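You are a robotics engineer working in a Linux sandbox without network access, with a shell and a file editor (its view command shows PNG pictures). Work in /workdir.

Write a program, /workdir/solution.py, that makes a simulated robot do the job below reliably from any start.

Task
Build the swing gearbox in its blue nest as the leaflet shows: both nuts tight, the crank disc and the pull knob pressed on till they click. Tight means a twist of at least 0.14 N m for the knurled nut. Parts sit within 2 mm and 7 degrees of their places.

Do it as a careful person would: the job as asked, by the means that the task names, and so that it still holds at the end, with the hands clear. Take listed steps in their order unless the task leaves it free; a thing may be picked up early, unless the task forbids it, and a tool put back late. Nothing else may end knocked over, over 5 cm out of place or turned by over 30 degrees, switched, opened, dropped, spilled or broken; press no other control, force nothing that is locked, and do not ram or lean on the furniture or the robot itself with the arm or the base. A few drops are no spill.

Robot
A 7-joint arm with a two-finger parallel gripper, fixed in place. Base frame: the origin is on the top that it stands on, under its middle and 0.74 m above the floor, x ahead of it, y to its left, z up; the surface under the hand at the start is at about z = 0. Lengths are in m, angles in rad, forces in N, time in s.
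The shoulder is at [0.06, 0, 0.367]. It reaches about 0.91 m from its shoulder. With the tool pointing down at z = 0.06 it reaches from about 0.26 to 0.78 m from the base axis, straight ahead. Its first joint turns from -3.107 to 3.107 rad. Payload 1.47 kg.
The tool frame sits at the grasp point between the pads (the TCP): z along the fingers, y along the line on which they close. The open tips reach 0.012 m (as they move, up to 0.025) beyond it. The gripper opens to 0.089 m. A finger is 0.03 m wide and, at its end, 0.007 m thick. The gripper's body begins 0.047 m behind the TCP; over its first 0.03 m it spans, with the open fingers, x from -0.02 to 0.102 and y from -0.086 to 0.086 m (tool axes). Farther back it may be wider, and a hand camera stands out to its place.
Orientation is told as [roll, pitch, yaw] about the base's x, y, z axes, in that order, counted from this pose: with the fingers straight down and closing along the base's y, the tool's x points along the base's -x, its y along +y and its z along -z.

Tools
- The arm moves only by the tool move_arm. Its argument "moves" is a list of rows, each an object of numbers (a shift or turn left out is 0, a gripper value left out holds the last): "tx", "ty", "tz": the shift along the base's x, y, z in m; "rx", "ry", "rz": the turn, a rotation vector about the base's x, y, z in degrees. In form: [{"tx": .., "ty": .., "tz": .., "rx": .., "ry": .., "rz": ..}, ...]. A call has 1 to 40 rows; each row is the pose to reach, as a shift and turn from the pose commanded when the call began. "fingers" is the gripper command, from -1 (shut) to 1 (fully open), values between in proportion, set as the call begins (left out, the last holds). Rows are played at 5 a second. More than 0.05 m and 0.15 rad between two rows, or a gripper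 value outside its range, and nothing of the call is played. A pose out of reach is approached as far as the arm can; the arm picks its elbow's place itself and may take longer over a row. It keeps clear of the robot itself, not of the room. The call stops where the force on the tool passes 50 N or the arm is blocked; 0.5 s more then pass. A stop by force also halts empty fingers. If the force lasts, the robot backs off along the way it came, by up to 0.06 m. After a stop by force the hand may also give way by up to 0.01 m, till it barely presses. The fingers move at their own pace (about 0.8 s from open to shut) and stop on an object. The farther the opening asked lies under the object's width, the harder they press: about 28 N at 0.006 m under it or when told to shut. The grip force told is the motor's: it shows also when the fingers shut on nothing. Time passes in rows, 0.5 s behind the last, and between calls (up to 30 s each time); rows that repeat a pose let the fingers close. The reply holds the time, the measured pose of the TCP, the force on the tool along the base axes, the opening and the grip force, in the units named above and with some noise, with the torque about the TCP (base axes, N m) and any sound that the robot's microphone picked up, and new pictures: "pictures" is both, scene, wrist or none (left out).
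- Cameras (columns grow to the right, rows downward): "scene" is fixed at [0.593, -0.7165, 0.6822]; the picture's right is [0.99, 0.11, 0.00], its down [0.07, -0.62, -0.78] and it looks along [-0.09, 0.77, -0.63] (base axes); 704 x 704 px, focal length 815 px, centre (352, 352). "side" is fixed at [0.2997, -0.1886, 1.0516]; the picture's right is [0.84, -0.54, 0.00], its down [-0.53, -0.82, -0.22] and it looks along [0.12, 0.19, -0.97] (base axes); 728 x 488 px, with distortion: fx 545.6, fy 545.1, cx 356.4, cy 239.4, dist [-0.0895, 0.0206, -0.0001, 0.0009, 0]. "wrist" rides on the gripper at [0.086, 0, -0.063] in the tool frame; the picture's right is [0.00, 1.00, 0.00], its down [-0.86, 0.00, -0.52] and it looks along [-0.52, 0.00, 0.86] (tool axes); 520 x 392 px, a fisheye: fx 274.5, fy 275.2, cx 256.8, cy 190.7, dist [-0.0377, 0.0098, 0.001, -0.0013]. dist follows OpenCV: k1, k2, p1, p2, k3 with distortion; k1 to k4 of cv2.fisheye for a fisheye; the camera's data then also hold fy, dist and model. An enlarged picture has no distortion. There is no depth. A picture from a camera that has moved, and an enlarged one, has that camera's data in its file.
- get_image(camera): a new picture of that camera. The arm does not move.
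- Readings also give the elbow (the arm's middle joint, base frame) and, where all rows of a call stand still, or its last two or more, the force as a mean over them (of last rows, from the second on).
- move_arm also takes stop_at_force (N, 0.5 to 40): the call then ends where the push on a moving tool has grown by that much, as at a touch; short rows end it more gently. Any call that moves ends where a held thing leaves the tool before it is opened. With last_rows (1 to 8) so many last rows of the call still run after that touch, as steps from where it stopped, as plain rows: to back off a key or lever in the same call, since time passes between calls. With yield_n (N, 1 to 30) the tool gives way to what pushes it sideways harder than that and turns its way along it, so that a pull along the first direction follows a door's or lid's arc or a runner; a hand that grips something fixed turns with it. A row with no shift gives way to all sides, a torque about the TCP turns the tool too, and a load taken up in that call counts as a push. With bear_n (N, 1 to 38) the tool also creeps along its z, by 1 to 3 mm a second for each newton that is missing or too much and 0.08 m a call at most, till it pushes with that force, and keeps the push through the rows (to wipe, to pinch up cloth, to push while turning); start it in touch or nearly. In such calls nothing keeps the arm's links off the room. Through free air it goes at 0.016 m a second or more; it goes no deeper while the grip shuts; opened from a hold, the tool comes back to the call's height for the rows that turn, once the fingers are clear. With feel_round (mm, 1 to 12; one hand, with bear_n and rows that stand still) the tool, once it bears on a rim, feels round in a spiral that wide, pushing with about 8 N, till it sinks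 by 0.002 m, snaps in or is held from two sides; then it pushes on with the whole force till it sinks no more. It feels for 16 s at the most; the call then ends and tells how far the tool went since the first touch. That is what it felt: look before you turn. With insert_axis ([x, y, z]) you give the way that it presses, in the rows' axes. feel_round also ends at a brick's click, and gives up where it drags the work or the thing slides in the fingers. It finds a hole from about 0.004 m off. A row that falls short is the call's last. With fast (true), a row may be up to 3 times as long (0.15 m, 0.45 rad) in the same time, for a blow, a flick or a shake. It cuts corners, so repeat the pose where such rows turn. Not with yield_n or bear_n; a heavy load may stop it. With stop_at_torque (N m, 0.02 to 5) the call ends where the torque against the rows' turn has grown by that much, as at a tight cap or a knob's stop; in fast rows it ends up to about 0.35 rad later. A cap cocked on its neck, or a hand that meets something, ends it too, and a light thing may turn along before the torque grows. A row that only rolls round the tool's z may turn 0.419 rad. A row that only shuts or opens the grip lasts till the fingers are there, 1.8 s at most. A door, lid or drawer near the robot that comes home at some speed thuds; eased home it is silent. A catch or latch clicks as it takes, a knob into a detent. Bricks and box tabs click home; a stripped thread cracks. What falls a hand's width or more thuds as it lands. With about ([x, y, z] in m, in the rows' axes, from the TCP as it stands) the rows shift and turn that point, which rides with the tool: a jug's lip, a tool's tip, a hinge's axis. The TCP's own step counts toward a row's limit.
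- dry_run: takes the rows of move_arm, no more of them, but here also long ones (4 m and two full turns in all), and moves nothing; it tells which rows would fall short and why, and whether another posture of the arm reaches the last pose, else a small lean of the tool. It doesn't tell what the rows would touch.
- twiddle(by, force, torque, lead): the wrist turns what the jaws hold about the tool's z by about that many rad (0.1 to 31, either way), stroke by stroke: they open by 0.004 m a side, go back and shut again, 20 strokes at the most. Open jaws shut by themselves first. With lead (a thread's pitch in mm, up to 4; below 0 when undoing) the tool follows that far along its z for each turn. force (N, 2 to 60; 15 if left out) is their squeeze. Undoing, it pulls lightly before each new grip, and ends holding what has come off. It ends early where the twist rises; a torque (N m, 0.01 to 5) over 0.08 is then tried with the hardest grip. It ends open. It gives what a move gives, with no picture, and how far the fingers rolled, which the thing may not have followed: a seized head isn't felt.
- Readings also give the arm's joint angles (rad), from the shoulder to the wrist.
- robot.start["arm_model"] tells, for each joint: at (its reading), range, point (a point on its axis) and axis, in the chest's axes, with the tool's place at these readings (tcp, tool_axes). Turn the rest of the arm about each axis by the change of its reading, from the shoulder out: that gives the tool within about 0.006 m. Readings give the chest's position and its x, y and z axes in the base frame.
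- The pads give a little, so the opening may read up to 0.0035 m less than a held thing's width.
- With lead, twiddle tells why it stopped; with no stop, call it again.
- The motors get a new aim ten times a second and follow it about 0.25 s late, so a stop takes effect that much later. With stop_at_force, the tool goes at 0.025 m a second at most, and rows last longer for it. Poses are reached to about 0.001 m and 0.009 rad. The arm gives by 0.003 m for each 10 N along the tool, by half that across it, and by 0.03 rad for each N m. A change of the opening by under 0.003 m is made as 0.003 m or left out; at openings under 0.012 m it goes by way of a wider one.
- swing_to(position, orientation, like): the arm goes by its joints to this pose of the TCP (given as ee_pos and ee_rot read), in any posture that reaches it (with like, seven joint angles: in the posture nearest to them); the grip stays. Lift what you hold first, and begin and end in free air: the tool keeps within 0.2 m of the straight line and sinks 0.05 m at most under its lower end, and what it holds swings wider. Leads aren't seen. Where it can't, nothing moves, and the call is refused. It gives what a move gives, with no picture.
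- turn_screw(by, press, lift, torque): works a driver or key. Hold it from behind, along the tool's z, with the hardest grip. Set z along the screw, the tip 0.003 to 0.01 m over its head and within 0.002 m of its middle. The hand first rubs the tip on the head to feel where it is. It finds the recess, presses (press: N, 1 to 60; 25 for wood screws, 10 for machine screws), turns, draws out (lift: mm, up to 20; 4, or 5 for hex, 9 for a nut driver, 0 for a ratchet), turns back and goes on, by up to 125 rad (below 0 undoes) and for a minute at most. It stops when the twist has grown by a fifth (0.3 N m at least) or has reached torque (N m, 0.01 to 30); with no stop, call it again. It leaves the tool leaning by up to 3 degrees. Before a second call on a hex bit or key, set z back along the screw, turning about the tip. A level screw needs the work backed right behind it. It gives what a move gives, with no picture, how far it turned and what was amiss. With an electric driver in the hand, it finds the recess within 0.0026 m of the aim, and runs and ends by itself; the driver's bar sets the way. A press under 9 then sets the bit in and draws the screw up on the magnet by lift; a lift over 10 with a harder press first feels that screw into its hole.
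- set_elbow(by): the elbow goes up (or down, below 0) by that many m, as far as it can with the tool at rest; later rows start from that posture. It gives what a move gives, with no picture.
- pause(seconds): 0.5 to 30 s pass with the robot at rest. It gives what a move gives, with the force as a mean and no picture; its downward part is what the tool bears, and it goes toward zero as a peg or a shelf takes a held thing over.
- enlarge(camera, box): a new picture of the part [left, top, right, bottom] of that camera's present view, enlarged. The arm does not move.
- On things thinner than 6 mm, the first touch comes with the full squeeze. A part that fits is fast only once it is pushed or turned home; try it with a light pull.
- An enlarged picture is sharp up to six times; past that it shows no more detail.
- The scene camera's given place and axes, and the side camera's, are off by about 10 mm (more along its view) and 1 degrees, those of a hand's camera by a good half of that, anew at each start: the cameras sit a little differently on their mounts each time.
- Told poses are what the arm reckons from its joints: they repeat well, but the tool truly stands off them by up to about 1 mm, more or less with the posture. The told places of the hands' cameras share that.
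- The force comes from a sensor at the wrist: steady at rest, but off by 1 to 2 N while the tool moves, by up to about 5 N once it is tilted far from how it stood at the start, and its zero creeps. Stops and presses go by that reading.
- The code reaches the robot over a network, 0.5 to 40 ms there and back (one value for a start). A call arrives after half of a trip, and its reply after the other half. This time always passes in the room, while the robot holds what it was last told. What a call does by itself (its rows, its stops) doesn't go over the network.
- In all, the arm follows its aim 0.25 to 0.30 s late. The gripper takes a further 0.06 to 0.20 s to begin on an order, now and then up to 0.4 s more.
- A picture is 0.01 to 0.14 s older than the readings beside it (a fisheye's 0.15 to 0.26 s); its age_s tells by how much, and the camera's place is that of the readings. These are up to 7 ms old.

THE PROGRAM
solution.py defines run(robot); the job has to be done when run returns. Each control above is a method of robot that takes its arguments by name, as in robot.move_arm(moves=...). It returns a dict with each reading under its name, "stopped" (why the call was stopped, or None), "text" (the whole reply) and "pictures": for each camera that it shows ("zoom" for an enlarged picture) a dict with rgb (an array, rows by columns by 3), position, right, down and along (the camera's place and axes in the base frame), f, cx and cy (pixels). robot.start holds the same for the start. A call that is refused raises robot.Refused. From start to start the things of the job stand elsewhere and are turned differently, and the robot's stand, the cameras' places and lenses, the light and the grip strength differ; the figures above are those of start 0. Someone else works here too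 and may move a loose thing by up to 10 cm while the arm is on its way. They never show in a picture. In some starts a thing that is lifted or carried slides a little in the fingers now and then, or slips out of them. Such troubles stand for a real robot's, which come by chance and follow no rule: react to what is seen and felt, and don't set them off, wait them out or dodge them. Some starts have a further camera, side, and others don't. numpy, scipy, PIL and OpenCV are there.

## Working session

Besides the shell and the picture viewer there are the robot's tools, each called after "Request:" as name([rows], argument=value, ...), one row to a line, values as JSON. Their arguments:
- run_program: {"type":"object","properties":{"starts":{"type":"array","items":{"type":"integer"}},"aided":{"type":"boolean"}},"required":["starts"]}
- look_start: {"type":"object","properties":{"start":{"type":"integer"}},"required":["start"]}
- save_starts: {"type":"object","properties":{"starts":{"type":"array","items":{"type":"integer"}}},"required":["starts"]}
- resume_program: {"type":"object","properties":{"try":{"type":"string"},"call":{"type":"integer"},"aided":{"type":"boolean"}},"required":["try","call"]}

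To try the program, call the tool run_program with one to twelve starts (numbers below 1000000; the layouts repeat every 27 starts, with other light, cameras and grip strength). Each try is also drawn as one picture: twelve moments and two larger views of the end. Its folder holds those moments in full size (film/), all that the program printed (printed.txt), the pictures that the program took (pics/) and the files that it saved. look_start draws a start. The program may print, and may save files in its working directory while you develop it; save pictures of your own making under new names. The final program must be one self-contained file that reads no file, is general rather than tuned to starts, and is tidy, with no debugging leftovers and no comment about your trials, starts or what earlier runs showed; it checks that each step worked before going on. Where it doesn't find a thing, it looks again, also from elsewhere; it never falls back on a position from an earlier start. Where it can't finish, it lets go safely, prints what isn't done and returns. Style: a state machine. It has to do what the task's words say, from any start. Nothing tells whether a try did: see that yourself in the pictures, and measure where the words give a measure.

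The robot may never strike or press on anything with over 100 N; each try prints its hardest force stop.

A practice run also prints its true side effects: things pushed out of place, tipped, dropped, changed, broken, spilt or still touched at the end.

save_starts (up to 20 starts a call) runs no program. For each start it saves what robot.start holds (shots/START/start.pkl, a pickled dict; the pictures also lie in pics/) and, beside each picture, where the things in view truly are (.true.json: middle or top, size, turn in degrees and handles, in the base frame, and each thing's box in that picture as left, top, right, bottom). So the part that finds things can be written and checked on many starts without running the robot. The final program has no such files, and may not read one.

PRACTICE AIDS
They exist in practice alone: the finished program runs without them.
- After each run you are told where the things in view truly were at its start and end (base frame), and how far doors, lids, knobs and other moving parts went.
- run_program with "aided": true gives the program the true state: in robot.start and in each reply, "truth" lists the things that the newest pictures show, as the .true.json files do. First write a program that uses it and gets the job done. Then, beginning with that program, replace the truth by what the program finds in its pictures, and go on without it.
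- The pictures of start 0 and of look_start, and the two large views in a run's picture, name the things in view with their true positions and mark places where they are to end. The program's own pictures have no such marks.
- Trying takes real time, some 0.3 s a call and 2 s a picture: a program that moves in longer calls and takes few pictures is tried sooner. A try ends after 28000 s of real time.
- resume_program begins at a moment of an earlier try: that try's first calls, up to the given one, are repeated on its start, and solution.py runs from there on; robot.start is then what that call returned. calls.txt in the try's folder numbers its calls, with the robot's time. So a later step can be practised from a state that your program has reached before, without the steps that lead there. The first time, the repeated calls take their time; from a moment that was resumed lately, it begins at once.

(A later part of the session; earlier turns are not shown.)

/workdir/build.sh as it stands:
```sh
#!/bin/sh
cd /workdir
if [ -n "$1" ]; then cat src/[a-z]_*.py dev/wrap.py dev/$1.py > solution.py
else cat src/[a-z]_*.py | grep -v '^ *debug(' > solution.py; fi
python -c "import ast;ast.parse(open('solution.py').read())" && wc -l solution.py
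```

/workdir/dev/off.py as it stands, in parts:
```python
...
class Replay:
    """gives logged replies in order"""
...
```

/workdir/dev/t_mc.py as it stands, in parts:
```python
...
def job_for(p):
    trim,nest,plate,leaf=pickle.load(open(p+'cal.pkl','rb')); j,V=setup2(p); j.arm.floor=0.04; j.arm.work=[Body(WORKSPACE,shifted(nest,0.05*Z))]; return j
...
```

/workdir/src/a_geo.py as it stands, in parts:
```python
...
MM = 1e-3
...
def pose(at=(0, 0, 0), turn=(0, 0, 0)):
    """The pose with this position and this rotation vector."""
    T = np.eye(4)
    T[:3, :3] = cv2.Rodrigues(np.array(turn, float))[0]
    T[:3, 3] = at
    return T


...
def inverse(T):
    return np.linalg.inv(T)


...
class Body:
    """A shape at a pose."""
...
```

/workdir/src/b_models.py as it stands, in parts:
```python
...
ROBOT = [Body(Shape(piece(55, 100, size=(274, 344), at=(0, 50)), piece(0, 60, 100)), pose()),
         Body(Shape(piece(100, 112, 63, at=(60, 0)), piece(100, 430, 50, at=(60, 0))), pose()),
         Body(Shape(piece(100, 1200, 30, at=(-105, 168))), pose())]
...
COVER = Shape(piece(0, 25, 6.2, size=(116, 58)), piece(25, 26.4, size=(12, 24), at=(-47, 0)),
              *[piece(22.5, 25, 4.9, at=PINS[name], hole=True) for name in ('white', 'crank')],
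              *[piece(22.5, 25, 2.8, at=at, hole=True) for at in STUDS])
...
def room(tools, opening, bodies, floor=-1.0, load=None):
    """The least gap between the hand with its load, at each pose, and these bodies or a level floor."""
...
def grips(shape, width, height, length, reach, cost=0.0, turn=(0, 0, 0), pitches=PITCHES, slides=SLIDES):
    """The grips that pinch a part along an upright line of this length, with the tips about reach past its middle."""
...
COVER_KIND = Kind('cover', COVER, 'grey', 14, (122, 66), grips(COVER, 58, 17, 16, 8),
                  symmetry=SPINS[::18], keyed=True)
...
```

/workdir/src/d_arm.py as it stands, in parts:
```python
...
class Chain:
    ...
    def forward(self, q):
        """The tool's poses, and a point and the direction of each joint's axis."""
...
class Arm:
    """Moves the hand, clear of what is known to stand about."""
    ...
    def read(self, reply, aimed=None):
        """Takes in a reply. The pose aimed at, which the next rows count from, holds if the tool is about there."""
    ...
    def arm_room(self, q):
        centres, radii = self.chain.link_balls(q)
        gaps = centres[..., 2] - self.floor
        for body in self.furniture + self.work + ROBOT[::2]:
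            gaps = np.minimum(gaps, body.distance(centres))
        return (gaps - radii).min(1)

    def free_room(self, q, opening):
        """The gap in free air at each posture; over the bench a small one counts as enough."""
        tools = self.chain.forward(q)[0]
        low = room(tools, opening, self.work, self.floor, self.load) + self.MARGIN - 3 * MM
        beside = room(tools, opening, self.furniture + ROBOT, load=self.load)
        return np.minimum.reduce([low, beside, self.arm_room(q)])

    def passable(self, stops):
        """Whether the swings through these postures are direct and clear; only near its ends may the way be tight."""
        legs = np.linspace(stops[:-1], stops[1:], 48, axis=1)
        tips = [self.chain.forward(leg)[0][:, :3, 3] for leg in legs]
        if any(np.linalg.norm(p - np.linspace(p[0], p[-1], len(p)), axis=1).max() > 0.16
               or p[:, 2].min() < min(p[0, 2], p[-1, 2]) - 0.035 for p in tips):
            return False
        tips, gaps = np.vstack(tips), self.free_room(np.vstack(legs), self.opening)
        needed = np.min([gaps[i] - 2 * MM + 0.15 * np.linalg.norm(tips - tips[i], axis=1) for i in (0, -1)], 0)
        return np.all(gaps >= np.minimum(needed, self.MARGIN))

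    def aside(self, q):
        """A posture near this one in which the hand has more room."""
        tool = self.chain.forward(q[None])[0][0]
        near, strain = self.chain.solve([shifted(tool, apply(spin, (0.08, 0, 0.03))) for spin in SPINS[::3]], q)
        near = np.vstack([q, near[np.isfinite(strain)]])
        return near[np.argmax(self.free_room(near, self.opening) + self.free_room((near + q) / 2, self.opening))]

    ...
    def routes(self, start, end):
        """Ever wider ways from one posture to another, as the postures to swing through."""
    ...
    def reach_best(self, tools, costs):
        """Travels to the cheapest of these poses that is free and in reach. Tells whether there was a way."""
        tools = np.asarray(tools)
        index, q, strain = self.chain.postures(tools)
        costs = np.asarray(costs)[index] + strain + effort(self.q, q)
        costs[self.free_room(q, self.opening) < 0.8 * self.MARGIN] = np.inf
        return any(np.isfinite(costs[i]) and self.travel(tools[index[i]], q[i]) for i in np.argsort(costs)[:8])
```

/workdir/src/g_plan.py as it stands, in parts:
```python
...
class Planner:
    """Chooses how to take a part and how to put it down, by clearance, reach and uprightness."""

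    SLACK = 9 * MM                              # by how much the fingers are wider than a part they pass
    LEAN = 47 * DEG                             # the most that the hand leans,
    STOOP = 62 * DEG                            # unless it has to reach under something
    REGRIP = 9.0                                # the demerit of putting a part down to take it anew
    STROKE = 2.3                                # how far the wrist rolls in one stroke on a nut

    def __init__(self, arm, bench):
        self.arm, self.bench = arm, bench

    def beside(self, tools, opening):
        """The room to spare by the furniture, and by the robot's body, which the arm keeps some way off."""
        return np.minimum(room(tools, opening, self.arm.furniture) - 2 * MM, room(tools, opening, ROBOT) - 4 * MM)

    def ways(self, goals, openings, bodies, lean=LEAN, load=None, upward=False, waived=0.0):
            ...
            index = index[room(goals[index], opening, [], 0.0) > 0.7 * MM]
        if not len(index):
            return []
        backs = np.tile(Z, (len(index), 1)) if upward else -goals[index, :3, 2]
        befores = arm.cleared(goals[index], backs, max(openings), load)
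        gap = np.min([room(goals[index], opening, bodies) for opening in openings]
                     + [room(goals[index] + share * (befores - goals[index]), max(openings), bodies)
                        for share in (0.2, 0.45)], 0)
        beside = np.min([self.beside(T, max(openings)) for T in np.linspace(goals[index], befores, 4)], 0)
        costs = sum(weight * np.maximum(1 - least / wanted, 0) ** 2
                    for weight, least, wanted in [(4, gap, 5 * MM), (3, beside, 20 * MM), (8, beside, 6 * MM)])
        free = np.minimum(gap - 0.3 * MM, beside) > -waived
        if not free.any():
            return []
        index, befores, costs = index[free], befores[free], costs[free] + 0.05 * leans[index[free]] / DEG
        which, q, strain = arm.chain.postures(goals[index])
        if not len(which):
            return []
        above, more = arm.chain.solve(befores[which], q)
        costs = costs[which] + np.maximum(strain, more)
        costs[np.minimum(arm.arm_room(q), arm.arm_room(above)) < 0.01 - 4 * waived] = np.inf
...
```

```bash
cd /workdir && cp -r src dev/src_056 && cat > /tmp/e.py <<'E'
from dev.sub import sub
sub('d_arm.py',[
('''    def free_room(self, q, opening):
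        """The gap in free air at each posture; over the bench a small one counts as enough."""
        tools = self.chain.forward(q)[0]
        low = room(tools, opening, self.work, self.floor, self.load) + self.MARGIN - 3 * MM
        beside = room(tools, opening, self.furniture + ROBOT, load=self.load)
        return np.minimum.reduce([low, beside, self.arm_room(q)])
''','''    def gaps(self, q):
        """For each posture, the gap over the bench and the work, and that beside all else."""
        tools = self.chain.forward(q)[0]
        beside = room(tools, self.opening, self.furniture + ROBOT, load=self.load)
        return np.c_[room(tools, self.opening, self.work, self.floor, self.load), np.minimum(beside, self.arm_room(q))]

    def free_room(self, q):
        """The gap in free air at each posture; at rest over the bench, a small one counts as enough."""
        return (self.gaps(q) + [self.MARGIN - 3 * MM, 0]).min(1)
'''),
('''        tips, gaps = np.vstack(tips), self.free_room(np.vstack(legs), self.opening)
        needed = np.min([gaps[i] - 2 * MM + 0.15 * np.linalg.norm(tips - tips[i], axis=1) for i in (0, -1)], 0)
        return np.all(gaps >= np.minimum(needed, self.MARGIN))
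''','''        tips, gaps = np.vstack(tips), self.gaps(np.vstack(legs))
        needed = [gaps[i] - 2 * MM + 0.15 * np.linalg.norm(tips - tips[i], axis=1)[:, None] for i in (0, -1)]
        return np.all(gaps >= np.minimum(np.minimum(*needed), self.MARGIN))
'''),
('self.free_room(near, self.opening) + self.free_room((near + q) / 2, self.opening)','self.free_room(near) + self.free_room((near + q) / 2)'),
('self.free_room(q, self.opening) < 0.8','self.free_room(q) < 0.8')])
sub('g_plan.py',[
('''    STROKE = 2.3  ''','''    KNUCKLES = 22 * MM                          # the arm shuns its own body as if the hand were so much more open
    STROKE = 2.3  '''),
('''        beside = np.min([self.beside(T, max(openings)) for T in np.linspace(goals[index], befores, 4)], 0)
''','''        paths = np.linspace(goals[index], befores, 4)
        beside = np.min([self.beside(T, max(openings)) for T in paths], 0)
'''),
('''        free = np.minimum(gap - 0.3 * MM, beside) > -waived
''','''        costs += 12 * np.any([room(T, max(openings) + self.KNUCKLES, ROBOT[:1]) < 4 * MM for T in paths], 0)
        free = np.minimum(gap - 0.3 * MM, beside) > -waived
''')])
E
./py /tmp/e.py && sed -i 's/the arm shuns its own body as if/the arm shuns its stand as if/' src/g_plan.py && ./build.sh && head -12 dev/off.py && cat > dev/t_routes.py <<'E'
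from dev.t_mc import *
import sys, collections, types
old=types.ModuleType('old'); sys.modules['old']=old; exec(open('dev/good_056.py.txt').read(), old.__dict__)
C=collections.Counter(); t=[0,0]
for p in sorted(glob.glob('runs/047_*/')+glob.glob('runs/031_*/')+glob.glob('runs/054_*/')):
    if not os.path.exists(p+'cal.pkl'): continue
    j=job_for(p); L=j.L; a=j.arm; o=old.Arm(Replay(L)); o.furniture,o.work,o.floor=a.furniture,a.work,a.floor
    i=16; last=None
    while i<len(L):
        if L[i][0]=='swing_to' and 'ee_pos' in L[i][2] and L[i-1][0]!='swing_to':
            prev=next(r for n,k,r in L[i-1::-1] if 'ee_pos' in r); e=i
            while e+1<len(L) and L[e+1][0]=='swing_to': e+=1
            n=[]
            for w,arm in enumerate((o,a)):
                arm.read(prev); arm.load=None
                if prev['gripper_force']>10 and abs(prev['opening']-.058)<.003: arm.load=Body(COVER,inverse(COVER_KIND.grips[0].tool@pose()) if 0 else inverse(min(COVER_KIND.grips,key=lambda g:g.cost).tool))
                t0=time.time(); s=next(filter(arm.passable,arm.routes(arm.q,np.array(L[e][1]['like']))),None); t[w]+=time.time()-t0; n.append(0 if s is None else len(s))
            C[tuple(n)]+=1
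            if n[0] and not n[1]: print(p,i,prev['ee_pos'],L[e][2].get('ee_pos'))
            i=e
        i+=1
print(sorted(C.items()),t)
E
./py -m dev.t_routes
```

```text
2028 solution.py
import pickle,time,glob,sys,json
sys.path.insert(0,'/workdir')
for f in sorted(glob.glob('/workdir/src/[a-z]_*.py')): exec(compile(open(f).read(),f,'exec'))
from mont import mont
np.set_printoptions(precision=2,suppress=True,linewidth=170)
def load(run): return pickle.load(open(glob.glob(f'/workdir/runs/{run}*')[0]+'/log.pkl','rb'))
def draw(view,bodies,blockers=(),k=2,txt=None,im=None,col=(255,0,255)):
    if im is None: im=cv2.resize(view.rgb[:,:,::-1],None,fx=k,fy=k,interpolation=cv2.INTER_CUBIC)
    for b in bodies:
        T=inverse(view.eye)@b.pose
        e=Edges(view,b,list(bodies)+list(blockers),[T,T])
        for p in e.pixels: cv2.circle(im,tuple(np.int32((p+0.5)*k*16-8)),int(k*10),col,-1,cv2.LINE_AA,4)
[((2, 2), 593), ((2, 3), 205), ((3, 3), 169), ((3, 4), 3), ((4, 4), 4), ((4, 5), 2), ((5, 5), 4), ((11, 11), 1)] [6.468021392822266, 10.418706178665161]
```

Request:
run_program(starts=[521,524,520,522,523,546,547,548,550,551,575,578])

```text
start 521: the program ran to its end; ended at 1017 s after 533 calls; force stops 0; side effects: none; picture: runs/064_start521/film.png
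truly, at the start (base frame, m): crank gear middle [0.345, -0.054, 0.017], turned 98.0 degrees; idler gear middle [0.271, -0.323, 0.01], turned -135.0 degrees; worm gear middle [0.39, 0.102, 0.018], turned -179.0 degrees; steel worm middle [0.21, -0.316, 0.004], turned -152.0 degrees; gearbox cover middle [0.305, -0.45, 0.014], turned -170.0 degrees; knurled nut middle [0.053, -0.285, 0.006], turned -108.0 degrees; knurled nut middle [0.173, -0.469, 0.006], turned 171.0 degrees; crank disc middle [0.285, -0.066, 0.009], turned 39.0 degrees; pull knob middle [0.037, -0.333, 0.01], turned 142.0 degrees; gearbox plate middle [0.204, -0.142, 0.028], turned -94.0 degrees
truly, at the end (base frame, m): crank gear middle [0.202, -0.168, 0.031], turned 26.0 degrees; idler gear middle [0.204, -0.143, 0.024], turned -161.0 degrees; worm gear middle [0.206, -0.117, 0.032], turned -50.0 degrees; steel worm middle [0.207, -0.098, 0.028], turned 86.0 degrees; gearbox cover middle [0.204, -0.143, 0.027], turned -94.0 degrees; knurled nut middle [0.183, -0.132, 0.045], turned -31.0 degrees; knurled nut middle [0.219, -0.191, 0.045], turned 6.0 degrees; crank disc middle [0.202, -0.168, 0.049], turned -94.0 degrees; pull knob middle [0.206, -0.117, 0.052], turned -58.0 degrees; gearbox plate middle [0.204, -0.143, 0.028], turned -94.0 degrees; gearbox leaflet middle [0.49, -0.147, 0.133], turned -94.0 degrees
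carry: the cover slipped out of the fingers
carry: stopped on the way: the held thing left the tool; the commanded pose is now the measured one
The gearbox is built.

start 524: the program ran to its end; ended at 773 s after 402 calls; force stops 0; side effects: none; picture: runs/064_start524/film.png
truly, at the start (base frame, m): crank gear middle [0.356, -0.019, 0.017], turned 80.0 degrees; idler gear middle [0.323, -0.244, 0.01], turned 59.0 degrees; worm gear middle [0.232, 0.167, 0.018], turned 168.0 degrees; steel worm middle [0.15, -0.177, 0.004], turned 110.0 degrees; gearbox cover middle [0.274, -0.516, 0.014], turned -125.0 degrees; knurled nut middle [0.21, -0.412, 0.006], turned 138.0 degrees; knurled nut middle [0.031, -0.229, 0.006], turned 3.0 degrees; crank disc middle [0.138, -0.291, 0.009], turned -65.0 degrees; pull knob middle [0.082, -0.388, 0.01], turned -46.0 degrees; gearbox leaflet middle [0.488, -0.153, 0.133], turned -96.0 degrees; gearbox plate middle [0.219, -0.164, 0.028], turned -97.0 degrees
truly, at the end (base frame, m): crank gear middle [0.216, -0.19, 0.031], turned 3.0 degrees; idler gear middle [0.219, -0.164, 0.024], turned 9.0 degrees; worm gear middle [0.222, -0.139, 0.032], turned 126.0 degrees; steel worm middle [0.224, -0.12, 0.028], turned 84.0 degrees; gearbox cover middle [0.219, -0.164, 0.027], turned -97.0 degrees; knurled nut middle [0.199, -0.153, 0.045], turned 119.0 degrees; knurled nut middle [0.232, -0.213, 0.045], turned -129.0 degrees; crank disc middle [0.216, -0.19, 0.049], turned -99.0 degrees; pull knob middle [0.222, -0.139, 0.052], turned -39.0 degrees; gearbox plate middle [0.219, -0.164, 0.028], turned -97.0 degrees; gearbox leaflet middle [0.488, -0.153, 0.133], turned -96.0 degrees
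approach: the black crank gear is no longer seen where it was
carry: stopped on the way: the held thing left the tool; the commanded pose is now the measured one
The gearbox is built.

start 520: the program ran to its end; ended at 625 s after 291 calls; force stops 0; side effects: none; picture: runs/064_start520/film.png
truly, at the start (base frame, m): crank gear middle [0.302, -0.116, 0.017], turned 162.0 degrees; idler gear middle [0.376, -0.007, 0.01], turned -20.0 degrees; worm gear middle [0.177, 0.165, 0.018], turned 92.0 degrees; steel worm middle [0.222, -0.315, 0.01], turned -1.0 degrees; gearbox cover middle [0.04, -0.527, 0.014], turned 156.0 degrees; knurled nut middle [0.327, -0.258, 0.006], turned 28.0 degrees; knurled nut middle [0.273, -0.422, 0.006], turned -36.0 degrees; crank disc middle [-0.024, -0.209, 0.009], turned -171.0 degrees; pull knob middle [0.123, -0.437, 0.01], turned -84.0 degrees; gearbox leaflet middle [0.473, -0.284, 0.133], turned -93.0 degrees; gearbox plate middle [0.202, -0.218, 0.028], turned -96.0 degrees
truly, at the end (base frame, m): crank gear middle [0.199, -0.244, 0.031], turned 112.0 degrees; idler gear middle [0.202, -0.218, 0.024], turned -80.0 degrees; worm gear middle [0.205, -0.192, 0.032], turned -19.0 degrees; steel worm middle [0.206, -0.173, 0.028], turned -96.0 degrees; gearbox cover middle [0.202, -0.218, 0.027], turned -96.0 degrees; knurled nut middle [0.181, -0.207, 0.045], turned -31.0 degrees; knurled nut middle [0.216, -0.267, 0.045], turned -46.0 degrees; crank disc middle [0.199, -0.244, 0.049], turned -96.0 degrees; pull knob middle [0.205, -0.192, 0.052], turned -84.0 degrees; gearbox plate middle [0.202, -0.218, 0.028], turned -96.0 degrees; gearbox leaflet middle [0.473, -0.284, 0.133], turned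 -93.0 degrees
The gearbox is built.

start 522: the program ran to its end; ended at 637 s after 291 calls; force stops 0; side effects: none; picture: runs/064_start522/film.png
truly, at the start (base frame, m): crank gear middle [0.404, -0.157, 0.017], turned 112.0 degrees; idler gear middle [0.407, -0.257, 0.01], turned -57.0 degrees; worm gear middle [0.317, 0.051, 0.018], turned 105.0 degrees; steel worm middle [0.481, -0.09, 0.004], turned 147.0 degrees; gearbox cover middle [0.378, -0.535, 0.014], turned 35.0 degrees; knurled nut middle [0.283, -0.222, 0.006], turned 131.0 degrees; knurled nut middle [0.221, -0.581, 0.006], turned -68.0 degrees; crank disc middle [0.316, -0.704, 0.009], turned -108.0 degrees; pull knob middle [0.282, -0.503, 0.01], turned -2.0 degrees; gearbox plate middle [0.288, -0.338, 0.028], turned -89.0 degrees
truly, at the end (base frame, m): crank gear middle [0.289, -0.364, 0.031], turned 41.0 degrees; idler gear middle [0.288, -0.338, 0.024], turned -98.0 degrees; worm gear middle [0.288, -0.312, 0.032], turned 28.0 degrees; steel worm middle [0.287, -0.293, 0.028], turned 91.0 degrees; gearbox cover middle [0.288, -0.338, 0.027], turned -89.0 degrees; knurled nut middle [0.267, -0.329, 0.045], turned 91.0 degrees; knurled nut middle [0.308, -0.385, 0.045], turned -114.0 degrees; crank disc middle [0.289, -0.364, 0.049], turned -88.0 degrees; pull knob middle [0.288, -0.312, 0.052], turned -22.0 degrees; gearbox plate middle [0.288, -0.338, 0.028], turned -89.0 degrees; gearbox leaflet middle [0.569, -0.33, 0.133], turned -90.0 degrees
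The gearbox is built.

start 523: the program ran to its end; ended at 755 s after 393 calls; force stops 1, the hardest at 50 N; side effects: none; picture: runs/064_start523/film.png
truly, at the start (base frame, m): crank gear middle [0.102, 0.35, 0.023], turned -130.0 degrees; idler gear middle [0.315, 0.22, 0.01], turned 50.0 degrees; worm gear middle [0.364, 0.175, 0.018], turned -94.0 degrees; steel worm middle [0.199, 0.376, 0.004], turned -155.0 degrees; gearbox cover middle [0.456, -0.141, 0.014], turned 80.0 degrees; knurled nut middle [0.386, 0.013, 0.006], turned 40.0 degrees; knurled nut middle [0.439, 0.056, 0.006], turned 104.0 degrees; crank disc middle [0.336, -0.007, 0.009], turned 154.0 degrees; pull knob middle [0.487, 0.038, 0.01], turned -10.0 degrees; gearbox plate middle [0.244, 0.136, 0.028], turned -41.0 degrees; gearbox leaflet middle [0.437, 0.337, 0.133], turned -39.0 degrees
truly, at the end (base frame, m): crank gear middle [0.264, 0.119, 0.031], turned -166.0 degrees; idler gear middle [0.244, 0.136, 0.024], turned 4.0 degrees; worm gear middle [0.225, 0.153, 0.032], turned -83.0 degrees; steel worm middle [0.21, 0.165, 0.028], turned -41.0 degrees; gearbox cover middle [0.244, 0.136, 0.027], turned -41.0 degrees; knurled nut middle [0.292, 0.12, 0.045], turned 51.0 degrees; knurled nut middle [0.224, 0.126, 0.045], turned 159.0 degrees; crank disc middle [0.264, 0.119, 0.049], turned -40.0 degrees; pull knob middle [0.225, 0.153, 0.052], turned -29.0 degrees; gearbox plate middle [0.244, 0.136, 0.028], turned -41.0 degrees; gearbox leaflet middle [0.437, 0.337, 0.133], turned -39.0 degrees
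carry: the black crank gear slipped out of the fingers
The gearbox is built.

start 546: the program ran to its end; ended at 730 s after 368 calls; force stops 0; side effects: none; picture: runs/064_start546/film.png
truly, at the start (base frame, m): crank gear middle [0.242, 0.227, 0.017], turned -63.0 degrees; idler gear middle [0.132, 0.344, 0.01], turned 117.0 degrees; worm gear middle [0.221, 0.41, 0.018], turned -154.0 degrees; steel worm middle [0.369, -0.094, 0.004], turned 94.0 degrees; gearbox cover middle [0.43, -0.154, 0.014], turned 158.0 degrees; knurled nut middle [0.498, -0.094, 0.006], turned 132.0 degrees; knurled nut middle [0.318, -0.248, 0.006], turned -164.0 degrees; crank disc middle [0.399, -0.353, 0.009], turned 64.0 degrees; pull knob middle [0.391, -0.014, 0.01], turned -12.0 degrees; gearbox leaflet middle [0.476, 0.211, 0.133], turned -46.0 degrees; gearbox plate middle [0.267, 0.026, 0.028], turned -46.0 degrees
truly, at the end (base frame, m): crank gear middle [0.286, 0.007, 0.031], turned -153.0 degrees; idler gear middle [0.268, 0.026, 0.024], turned -23.0 degrees; worm gear middle [0.25, 0.045, 0.032], turned 127.0 degrees; steel worm middle [0.237, 0.058, 0.028], turned -47.0 degrees; gearbox cover middle [0.268, 0.026, 0.027], turned -47.0 degrees; knurled nut middle [0.246, 0.018, 0.045], turned -179.0 degrees; knurled nut middle [0.314, 0.005, 0.045], turned -115.0 degrees; crank disc middle [0.286, 0.007, 0.049], turned -45.0 degrees; pull knob middle [0.25, 0.045, 0.052], turned -43.0 degrees; gearbox plate middle [0.268, 0.026, 0.028], turned -47.0 degrees; gearbox leaflet middle [0.476, 0.211, 0.133], turned -46.0 degrees
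The gearbox is built.

start 547: the program ran to its end; ended at 673 s after 305 calls; force stops 0; side effects: none; picture: runs/064_start547/film.png
truly, at the start (base frame, m): crank gear middle [0.302, -0.116, 0.017], turned 162.0 degrees; idler gear middle [0.376, -0.007, 0.01], turned -20.0 degrees; worm gear middle [0.177, 0.165, 0.018], turned 92.0 degrees; steel worm middle [0.222, -0.315, 0.01], turned -1.0 degrees; gearbox cover middle [0.04, -0.527, 0.014], turned 156.0 degrees; knurled nut middle [0.327, -0.258, 0.006], turned 28.0 degrees; knurled nut middle [0.273, -0.422, 0.006], turned -36.0 degrees; crank disc middle [-0.024, -0.209, 0.009], turned -171.0 degrees; pull knob middle [0.123, -0.437, 0.01], turned -84.0 degrees; gearbox plate middle [0.202, -0.218, 0.028], turned -96.0 degrees; gearbox leaflet middle [0.473, -0.284, 0.133], turned -93.0 degrees
truly, at the end (base frame, m): crank gear middle [0.199, -0.244, 0.031], turned 90.0 degrees; idler gear middle [0.202, -0.218, 0.024], turned -92.0 degrees; steel worm middle [0.206, -0.174, 0.028], turned -95.0 degrees; gearbox cover middle [0.202, -0.218, 0.027], turned -96.0 degrees; knurled nut middle [0.182, -0.207, 0.045], turned 11.0 degrees; knurled nut middle [0.216, -0.267, 0.045], turned -48.0 degrees; crank disc middle [0.199, -0.244, 0.049], turned -96.0 degrees; pull knob middle [0.205, -0.192, 0.052], turned -34.0 degrees; gearbox plate middle [0.202, -0.218, 0.028], turned -96.0 degrees; gearbox leaflet middle [0.473, -0.284, 0.133], turned -93.0 degrees
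The gearbox is built.

start 548: the program ran to its end; ended at 828 s after 349 calls; force stops 0; side effects: none; picture: runs/064_start548/film.png
truly, at the start (base frame, m): crank gear middle [0.345, -0.054, 0.017], turned 98.0 degrees; idler gear middle [0.271, -0.323, 0.01], turned -135.0 degrees; worm gear middle [0.39, 0.102, 0.018], turned -179.0 degrees; steel worm middle [0.21, -0.316, 0.004], turned -152.0 degrees; gearbox cover middle [0.305, -0.45, 0.014], turned -170.0 degrees; knurled nut middle [0.053, -0.285, 0.006], turned -108.0 degrees; knurled nut middle [0.173, -0.469, 0.006], turned 171.0 degrees; crank disc middle [0.285, -0.066, 0.009], turned 39.0 degrees; pull knob middle [0.037, -0.333, 0.01], turned 142.0 degrees; gearbox leaflet middle [0.49, -0.147, 0.133], turned -94.0 degrees; gearbox plate middle [0.204, -0.142, 0.028], turned -94.0 degrees
truly, at the end (base frame, m): crank gear middle [0.202, -0.168, 0.031], turned 77.0 degrees; idler gear middle [0.204, -0.142, 0.024], turned -143.0 degrees; worm gear middle [0.206, -0.116, 0.032], turned -77.0 degrees; steel worm middle [0.207, -0.097, 0.028], turned 85.0 degrees; gearbox cover middle [0.204, -0.142, 0.027], turned -95.0 degrees; knurled nut middle [0.219, -0.19, 0.045], turned -50.0 degrees; knurled nut middle [0.183, -0.131, 0.045], turned -175.0 degrees; crank disc middle [0.202, -0.168, 0.049], turned -95.0 degrees; pull knob middle [0.206, -0.116, 0.052], turned -128.0 degrees; gearbox plate middle [0.204, -0.142, 0.028], turned -94.0 degrees; gearbox leaflet middle [0.49, -0.147, 0.133], turned -94.0 degrees
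approach: the knurled nut is no longer seen where it was
The gearbox is built.

start 550: the program ran to its end; ended at 701 s after 363 calls; force stops 0; side effects: none; picture: runs/064_start550/film.png
truly, at the start (base frame, m): crank gear middle [0.102, 0.35, 0.023], turned -130.0 degrees; idler gear middle [0.315, 0.22, 0.01], turned 50.0 degrees; worm gear middle [0.364, 0.175, 0.018], turned -94.0 degrees; steel worm middle [0.199, 0.376, 0.004], turned -155.0 degrees; gearbox cover middle [0.456, -0.141, 0.014], turned 80.0 degrees; knurled nut middle [0.386, 0.013, 0.006], turned 40.0 degrees; knurled nut middle [0.439, 0.056, 0.006], turned 104.0 degrees; crank disc middle [0.336, -0.007, 0.009], turned 154.0 degrees; pull knob middle [0.487, 0.038, 0.01], turned -10.0 degrees
truly, at the end (base frame, m): crank gear middle [0.263, 0.12, 0.031], turned 133.0 degrees; idler gear middle [0.244, 0.137, 0.024], turned 50.0 degrees; worm gear middle [0.224, 0.154, 0.032], turned -64.0 degrees; steel worm middle [0.21, 0.166, 0.028], turned -41.0 degrees; gearbox cover middle [0.244, 0.137, 0.027], turned -41.0 degrees; knurled nut middle [0.292, 0.12, 0.045], turned 79.0 degrees; knurled nut middle [0.223, 0.126, 0.045], turned 173.0 degrees; crank disc middle [0.263, 0.12, 0.049], turned -40.0 degrees; pull knob middle [0.224, 0.154, 0.052], turned 11.0 degrees; gearbox plate middle [0.244, 0.137, 0.028], turned -41.0 degrees; gearbox leaflet middle [0.437, 0.337, 0.133], turned -39.0 degrees
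The gearbox is built.

start 551: the program ran to its end; ended at 1067 s after 579 calls; force stops 0; side effects: none; picture: runs/064_start551/film.png
truly, at the start (base frame, m): crank gear middle [0.356, -0.019, 0.017], turned 80.0 degrees; idler gear middle [0.323, -0.244, 0.01], turned 59.0 degrees; worm gear middle [0.232, 0.167, 0.018], turned 168.0 degrees; steel worm middle [0.15, -0.177, 0.004], turned 110.0 degrees; gearbox cover middle [0.274, -0.516, 0.014], turned -125.0 degrees; knurled nut middle [0.21, -0.412, 0.006], turned 138.0 degrees; knurled nut middle [0.031, -0.229, 0.006], turned 3.0 degrees; crank disc middle [0.138, -0.291, 0.009], turned -65.0 degrees; pull knob middle [0.082, -0.388, 0.01], turned -46.0 degrees; gearbox leaflet middle [0.488, -0.153, 0.133], turned -96.0 degrees; gearbox plate middle [0.219, -0.164, 0.028], turned -97.0 degrees
truly, at the end (base frame, m): crank gear middle [0.216, -0.19, 0.031], turned -21.0 degrees; idler gear middle [0.219, -0.165, 0.024], turned 29.0 degrees; steel worm middle [0.224, -0.12, 0.028], turned 83.0 degrees; gearbox cover middle [0.219, -0.165, 0.027], turned -97.0 degrees; knurled nut middle [0.199, -0.153, 0.045], turned 162.0 degrees; knurled nut middle [0.232, -0.214, 0.045], turned -33.0 degrees; crank disc middle [0.216, -0.19, 0.049], turned -97.0 degrees; pull knob middle [0.222, -0.139, 0.052], turned 64.0 degrees; gearbox plate middle [0.219, -0.165, 0.028], turned -97.0 degrees; gearbox leaflet middle [0.488, -0.153, 0.133], turned -96.0 degrees
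carry: stopped on the way: the held thing left the tool; the commanded pose is now the measured one
carry: the knurled nut slipped out of the fingers
The gearbox is built.

start 575: the program ran to its end; ended at 723 s after 363 calls; force stops 0; side effects: none; picture: runs/064_start575/film.png
truly, at the start (base frame, m): crank gear middle [0.345, -0.054, 0.017], turned 98.0 degrees; idler gear middle [0.271, -0.323, 0.01], turned -135.0 degrees; worm gear middle [0.39, 0.102, 0.018], turned -179.0 degrees; steel worm middle [0.21, -0.316, 0.004], turned -152.0 degrees; gearbox cover middle [0.305, -0.45, 0.014], turned -170.0 degrees; knurled nut middle [0.053, -0.285, 0.006], turned -108.0 degrees; knurled nut middle [0.173, -0.469, 0.006], turned 171.0 degrees; crank disc middle [0.285, -0.066, 0.009], turned 39.0 degrees; pull knob middle [0.037, -0.333, 0.01], turned 142.0 degrees; gearbox leaflet middle [0.49, -0.147, 0.133], turned -94.0 degrees; gearbox plate middle [0.204, -0.142, 0.028], turned -94.0 degrees
truly, at the end (base frame, m): crank gear middle [0.202, -0.168, 0.031], turned 68.0 degrees; idler gear middle [0.204, -0.142, 0.024], turned -143.0 degrees; worm gear middle [0.206, -0.117, 0.032], turned -70.0 degrees; steel worm middle [0.206, -0.098, 0.028], turned 86.0 degrees; gearbox cover middle [0.204, -0.142, 0.027], turned -94.0 degrees; knurled nut middle [0.183, -0.132, 0.045], turned 179.0 degrees; knurled nut middle [0.219, -0.191, 0.045], turned -140.0 degrees; crank disc middle [0.202, -0.168, 0.049], turned -94.0 degrees; pull knob middle [0.206, -0.117, 0.052], turned -148.0 degrees; gearbox plate middle [0.204, -0.143, 0.028], turned -94.0 degrees; gearbox leaflet middle [0.49, -0.147, 0.133], turned -94.0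 degrees
The gearbox is built.

start 578: the program ran to its end; ended at 754 s after 368 calls; force stops 0; side effects: none; picture: runs/064_start578/film.png
truly, at the start (base frame, m): crank gear middle [0.356, -0.019, 0.017], turned 80.0 degrees; idler gear middle [0.323, -0.244, 0.01], turned 59.0 degrees; worm gear middle [0.232, 0.167, 0.018], turned 168.0 degrees; steel worm middle [0.15, -0.177, 0.004], turned 110.0 degrees; gearbox cover middle [0.274, -0.516, 0.014], turned -125.0 degrees; knurled nut middle [0.21, -0.412, 0.006], turned 138.0 degrees; knurled nut middle [0.031, -0.229, 0.006], turned 3.0 degrees; crank disc middle [0.138, -0.291, 0.009], turned -65.0 degrees; pull knob middle [0.082, -0.388, 0.01], turned -46.0 degrees; gearbox plate middle [0.219, -0.164, 0.028], turned -97.0 degrees
truly, at the end (base frame, m): crank gear middle [0.216, -0.19, 0.031], turned 48.0 degrees; idler gear middle [0.219, -0.164, 0.024], turned 9.0 degrees; steel worm middle [0.225, -0.12, 0.028], turned 83.0 degrees; gearbox cover middle [0.219, -0.165, 0.027], turned -97.0 degrees; knurled nut middle [0.232, -0.214, 0.045], turned 117.0 degrees; knurled nut middle [0.199, -0.153, 0.045], turned 60.0 degrees; crank disc middle [0.216, -0.19, 0.049], turned -98.0 degrees; pull knob middle [0.223, -0.139, 0.052], turned -27.0 degrees; gearbox plate middle [0.219, -0.165, 0.028], turned -97.0 degrees; gearbox leaflet middle [0.488, -0.153, 0.133], turned -96.0 degrees
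aim: the steel worm lies askew in the fingers
The gearbox is built.
```

```bash
cd /workdir && cp solution.py dev/good_064.py.txt; awk '{d=$2-p; p=$2; if ($4!="pause" && $4!="enlarge") printf "%s%s%.1f ", $1, substr($4,1,1), d} END {print ""}' runs/064_start523/calls.txt | fold -w 220
```

```text
1m1.1 2s1.3 3s1.3 5g0.0 7s3.5 9g0.0 11s3.0 14s4.6 17m2.9 18s1.8 21m0.9 22m2.4 23m1.5 24m2.3 25s1.4 26s1.3 27s1.2 28s1.3 29s1.3 30s1.4 31s1.8 35m0.9 36m1.4 37m2.0 38m1.3 39m0.9 40m1.2 43s2.2 46m3.1 47s0.9 50m1.1 51m2.1 52
m1.2 53m1.4 54m1.1 55m1.2 56m1.3 57s1.3 60g0.0 61s3.2 64s2.8 67s2.9 70s10.7 73m12.8 74m2.1 75m1.1 76m2.3 77s1.2 78s1.4 82m1.1 83m1.6 84m2.5 85m1.3 86m1.0 87m1.1 90s1.8 93s2.1 96m1.1 97m1.9 98m1.2 99m2.3 100s1.3 101s1.2 1
05m1.0 106m1.5 107m1.0 108m2.2 109m1.4 110m1.0 113s1.8 116m5.3 117s1.2 120m1.0 121m1.8 122m0.9 123m2.3 124s1.1 125s1.0 129m0.9 130m1.6 131m1.3 132m2.6 133m1.2 134m0.9 137s2.5 140m3.2 141s1.8 144m1.9 145m1.9 146m1.7 147m2
.4 148s2.6 149s2.4 153m1.0 154m1.5 155m1.9 156m0.8 157m0.7 158m1.0 159m1.3 162m1.0 163m1.0 166s1.9 169m2.4 170s2.0 173m0.9 174m2.4 175m1.1 176m2.4 177s1.4 178s1.3 182m1.1 183m2.1 184t7.5 185m1.0 186s1.2 187s1.1 188s2.1 1
89m1.1 190t7.9 191m0.7 192s1.2 193s1.1 194s2.1 195m1.1 196t7.9 197m0.9 198s1.1 199s1.2 200s2.0 201m1.2 202t7.8 203m0.8 204s1.1 205s1.2 206s2.0 207m1.2 208t8.0 209m0.9 210s1.2 211s1.1 212s2.0 213m1.2 214t7.8 215m1.0 216s1
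.2 217s1.1 218s2.1 219m1.1 220t7.9 221m0.9 222s1.2 223s1.1 224s2.1 225m1.1 226t8.1 227m0.9 228s1.2 229s1.1 230s2.1 231m1.1 232t7.9 233m0.9 234s1.2 235s1.1 236s2.1 237m1.2 238t7.9 239m1.0 240s1.1 241s1.2 242s2.0 243m1.2 2
44t7.8 245m1.0 246s1.1 247s1.2 248s2.0 249m1.2 250t8.1 251m0.9 252s1.2 253s1.1 254s2.1 255m1.1 256t7.9 257m0.9 258s1.2 259s1.1 260s2.1 261m1.1 262t7.9 263m1.0 264s1.1 265s1.2 266s2.0 267m1.2 268t7.9 269m0.9 270s1.2 271s1
.1 272s2.0 273m1.4 274t8.0 275m1.0 276s1.2 277s1.1 278s2.1 279m1.3 280t11.9 281m1.0 284s2.8 287s1.8 290m1.0 291m3.1 292m1.2 293m2.3 294s1.2 295s0.9 299m1.0 300m1.2 301m1.5 302t29.4 303m0.9 304s1.8 305s2.1 306m1.4 307t29.
6 308m1.0 309s1.7 310s2.1 311m1.3 312t29.6 313m1.0 314s1.8 315s2.0 316m1.6 317t29.6 318m0.9 319s1.8 320s2.1 321m1.5 322t14.0 323m0.9 326s2.3 329m5.0 330s1.0 333m1.1 334m1.9 335m1.7 336m2.3 337s2.3 338s1.3 342m1.1 343m1.7
 344m1.9 345m1.1 346m1.0 349m1.5 350s0.9 351m1.5 352m2.5 353m2.6 354m0.7 355m1.4 358s2.3 361m2.8 362s2.2 365m1.5 366m2.3 367m1.7 368m2.4 369s2.0 370s2.0 374m1.1 375m1.3 376m1.5 377m1.7 378m1.0 379m1.1 382m2.3 383s1.3 384
m2.8 385m2.5 386m2.6 387m0.8 388m0.8 389m1.1 392m2.6 393m1.3 
```

View /workdir/runs/064_start523/film.png

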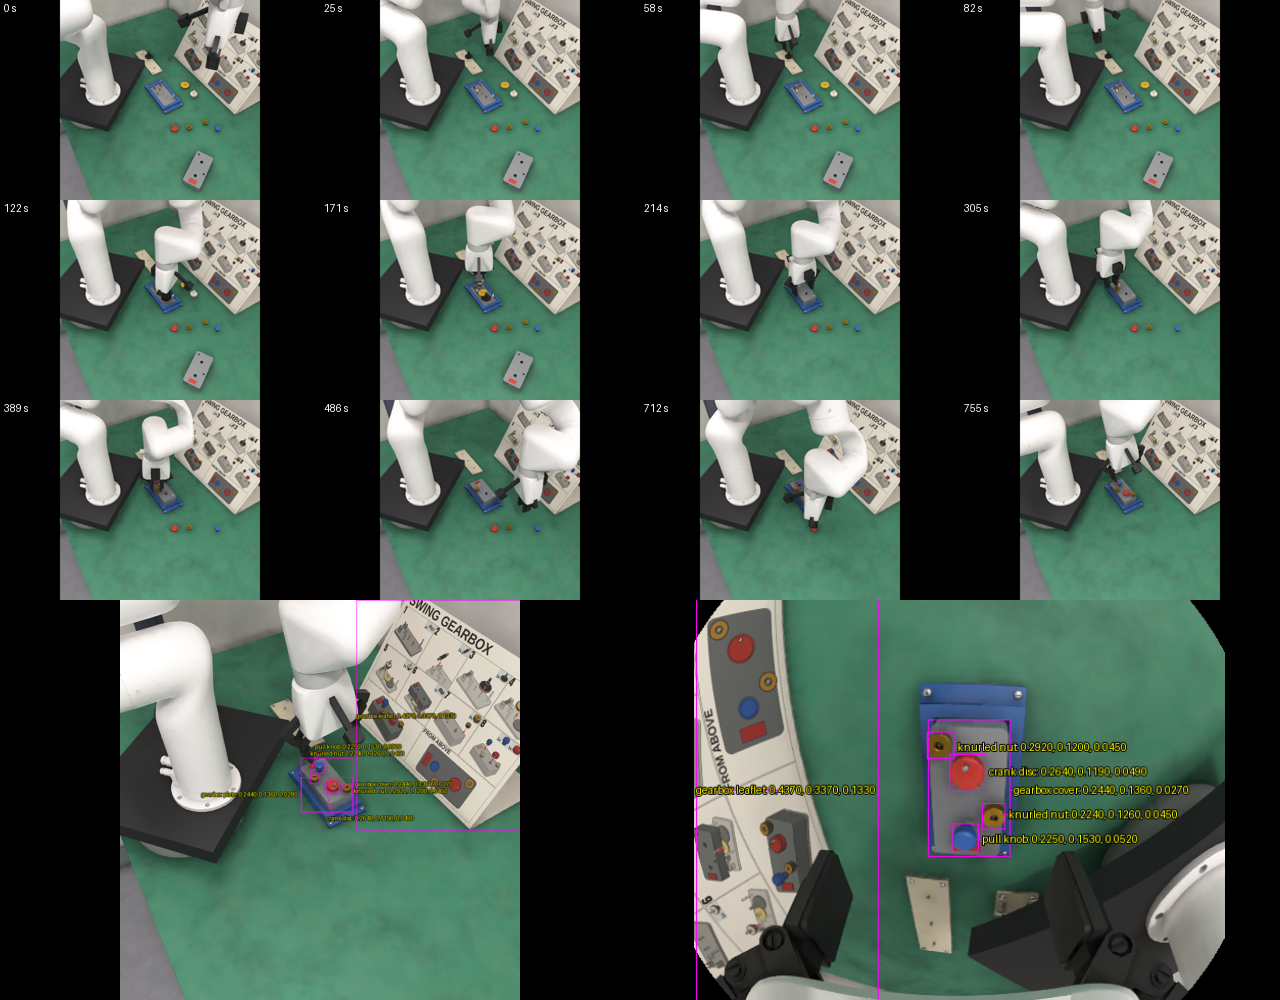

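```bash
cd /workdir && cp dev/probe.py.txt solution.py
```

```text
(no output)
```

Request:
resume_program(try="064_start523", call=387)

```text
start 523: the program crashed; ended at 748 s after 0 calls; force stops 1, the hardest at 50 N; side effects: gb crank is still touched; picture: runs/065_start523/film.png
truly, at the start (base frame, m): crank gear middle [0.102, 0.35, 0.023], turned -130.0 degrees; idler gear middle [0.315, 0.22, 0.01], turned 50.0 degrees; worm gear middle [0.364, 0.175, 0.018], turned -94.0 degrees; steel worm middle [0.199, 0.376, 0.004], turned -155.0 degrees; gearbox cover middle [0.456, -0.141, 0.014], turned 80.0 degrees; knurled nut middle [0.386, 0.013, 0.006], turned 40.0 degrees; knurled nut middle [0.439, 0.056, 0.006], turned 104.0 degrees; crank disc middle [0.336, -0.007, 0.009], turned 154.0 degrees; pull knob middle [0.487, 0.038, 0.01], turned -10.0 degrees; gearbox plate middle [0.244, 0.136, 0.028], turned -41.0 degrees; gearbox leaflet middle [0.437, 0.337, 0.133], turned -39.0 degrees
truly, at the end (base frame, m): crank gear middle [0.264, 0.119, 0.031], turned -165.0 degrees; idler gear middle [0.244, 0.136, 0.024], turned 4.0 degrees; worm gear middle [0.225, 0.153, 0.032], turned -83.0 degrees; steel worm middle [0.21, 0.165, 0.028], turned -41.0 degrees; gearbox cover middle [0.244, 0.136, 0.027], turned -41.0 degrees; knurled nut middle [0.292, 0.12, 0.045], turned 51.0 degrees; knurled nut middle [0.224, 0.126, 0.045], turned 159.0 degrees; crank disc middle [0.264, 0.119, 0.049], turned -40.0 degrees; pull knob middle [0.225, 0.153, 0.052], turned -29.0 degrees; gearbox plate middle [0.244, 0.136, 0.028], turned -41.0 degrees; gearbox leaflet middle [0.437, 0.337, 0.133], turned -39.0 degrees
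['clock: 747.9', 'ee_pos: [0.2581, 0.1156, 0.0761]', 'ee_rot: [-0.136, 0.042, 2.417]', 'wrist_force: [-0.4, 1.0, 4.0]', 'mean force: [-4.15, -4.58, 31.67]', 'ft_torque: [-0.06, -0.05, -0.01]', 'opening: 0.0109', 'gripper_force: 0.1', 'joint angles: [0.44, 0.187, -0.098, 2.73, -2.644, -0.098, -2.566]', 'heard: snap', 'stops so far: 1, the hardest at 50 N', 'stopped in row 2: the force on the tool passed its limit at 50 N (the readings are from after the stop); the commanded pose is now the measured one']
probe only
```

```bash
cd /workdir && ./build.sh && cmp solution.py dev/good_064.py.txt && echo same
```

```text
2028 solution.py
same
```

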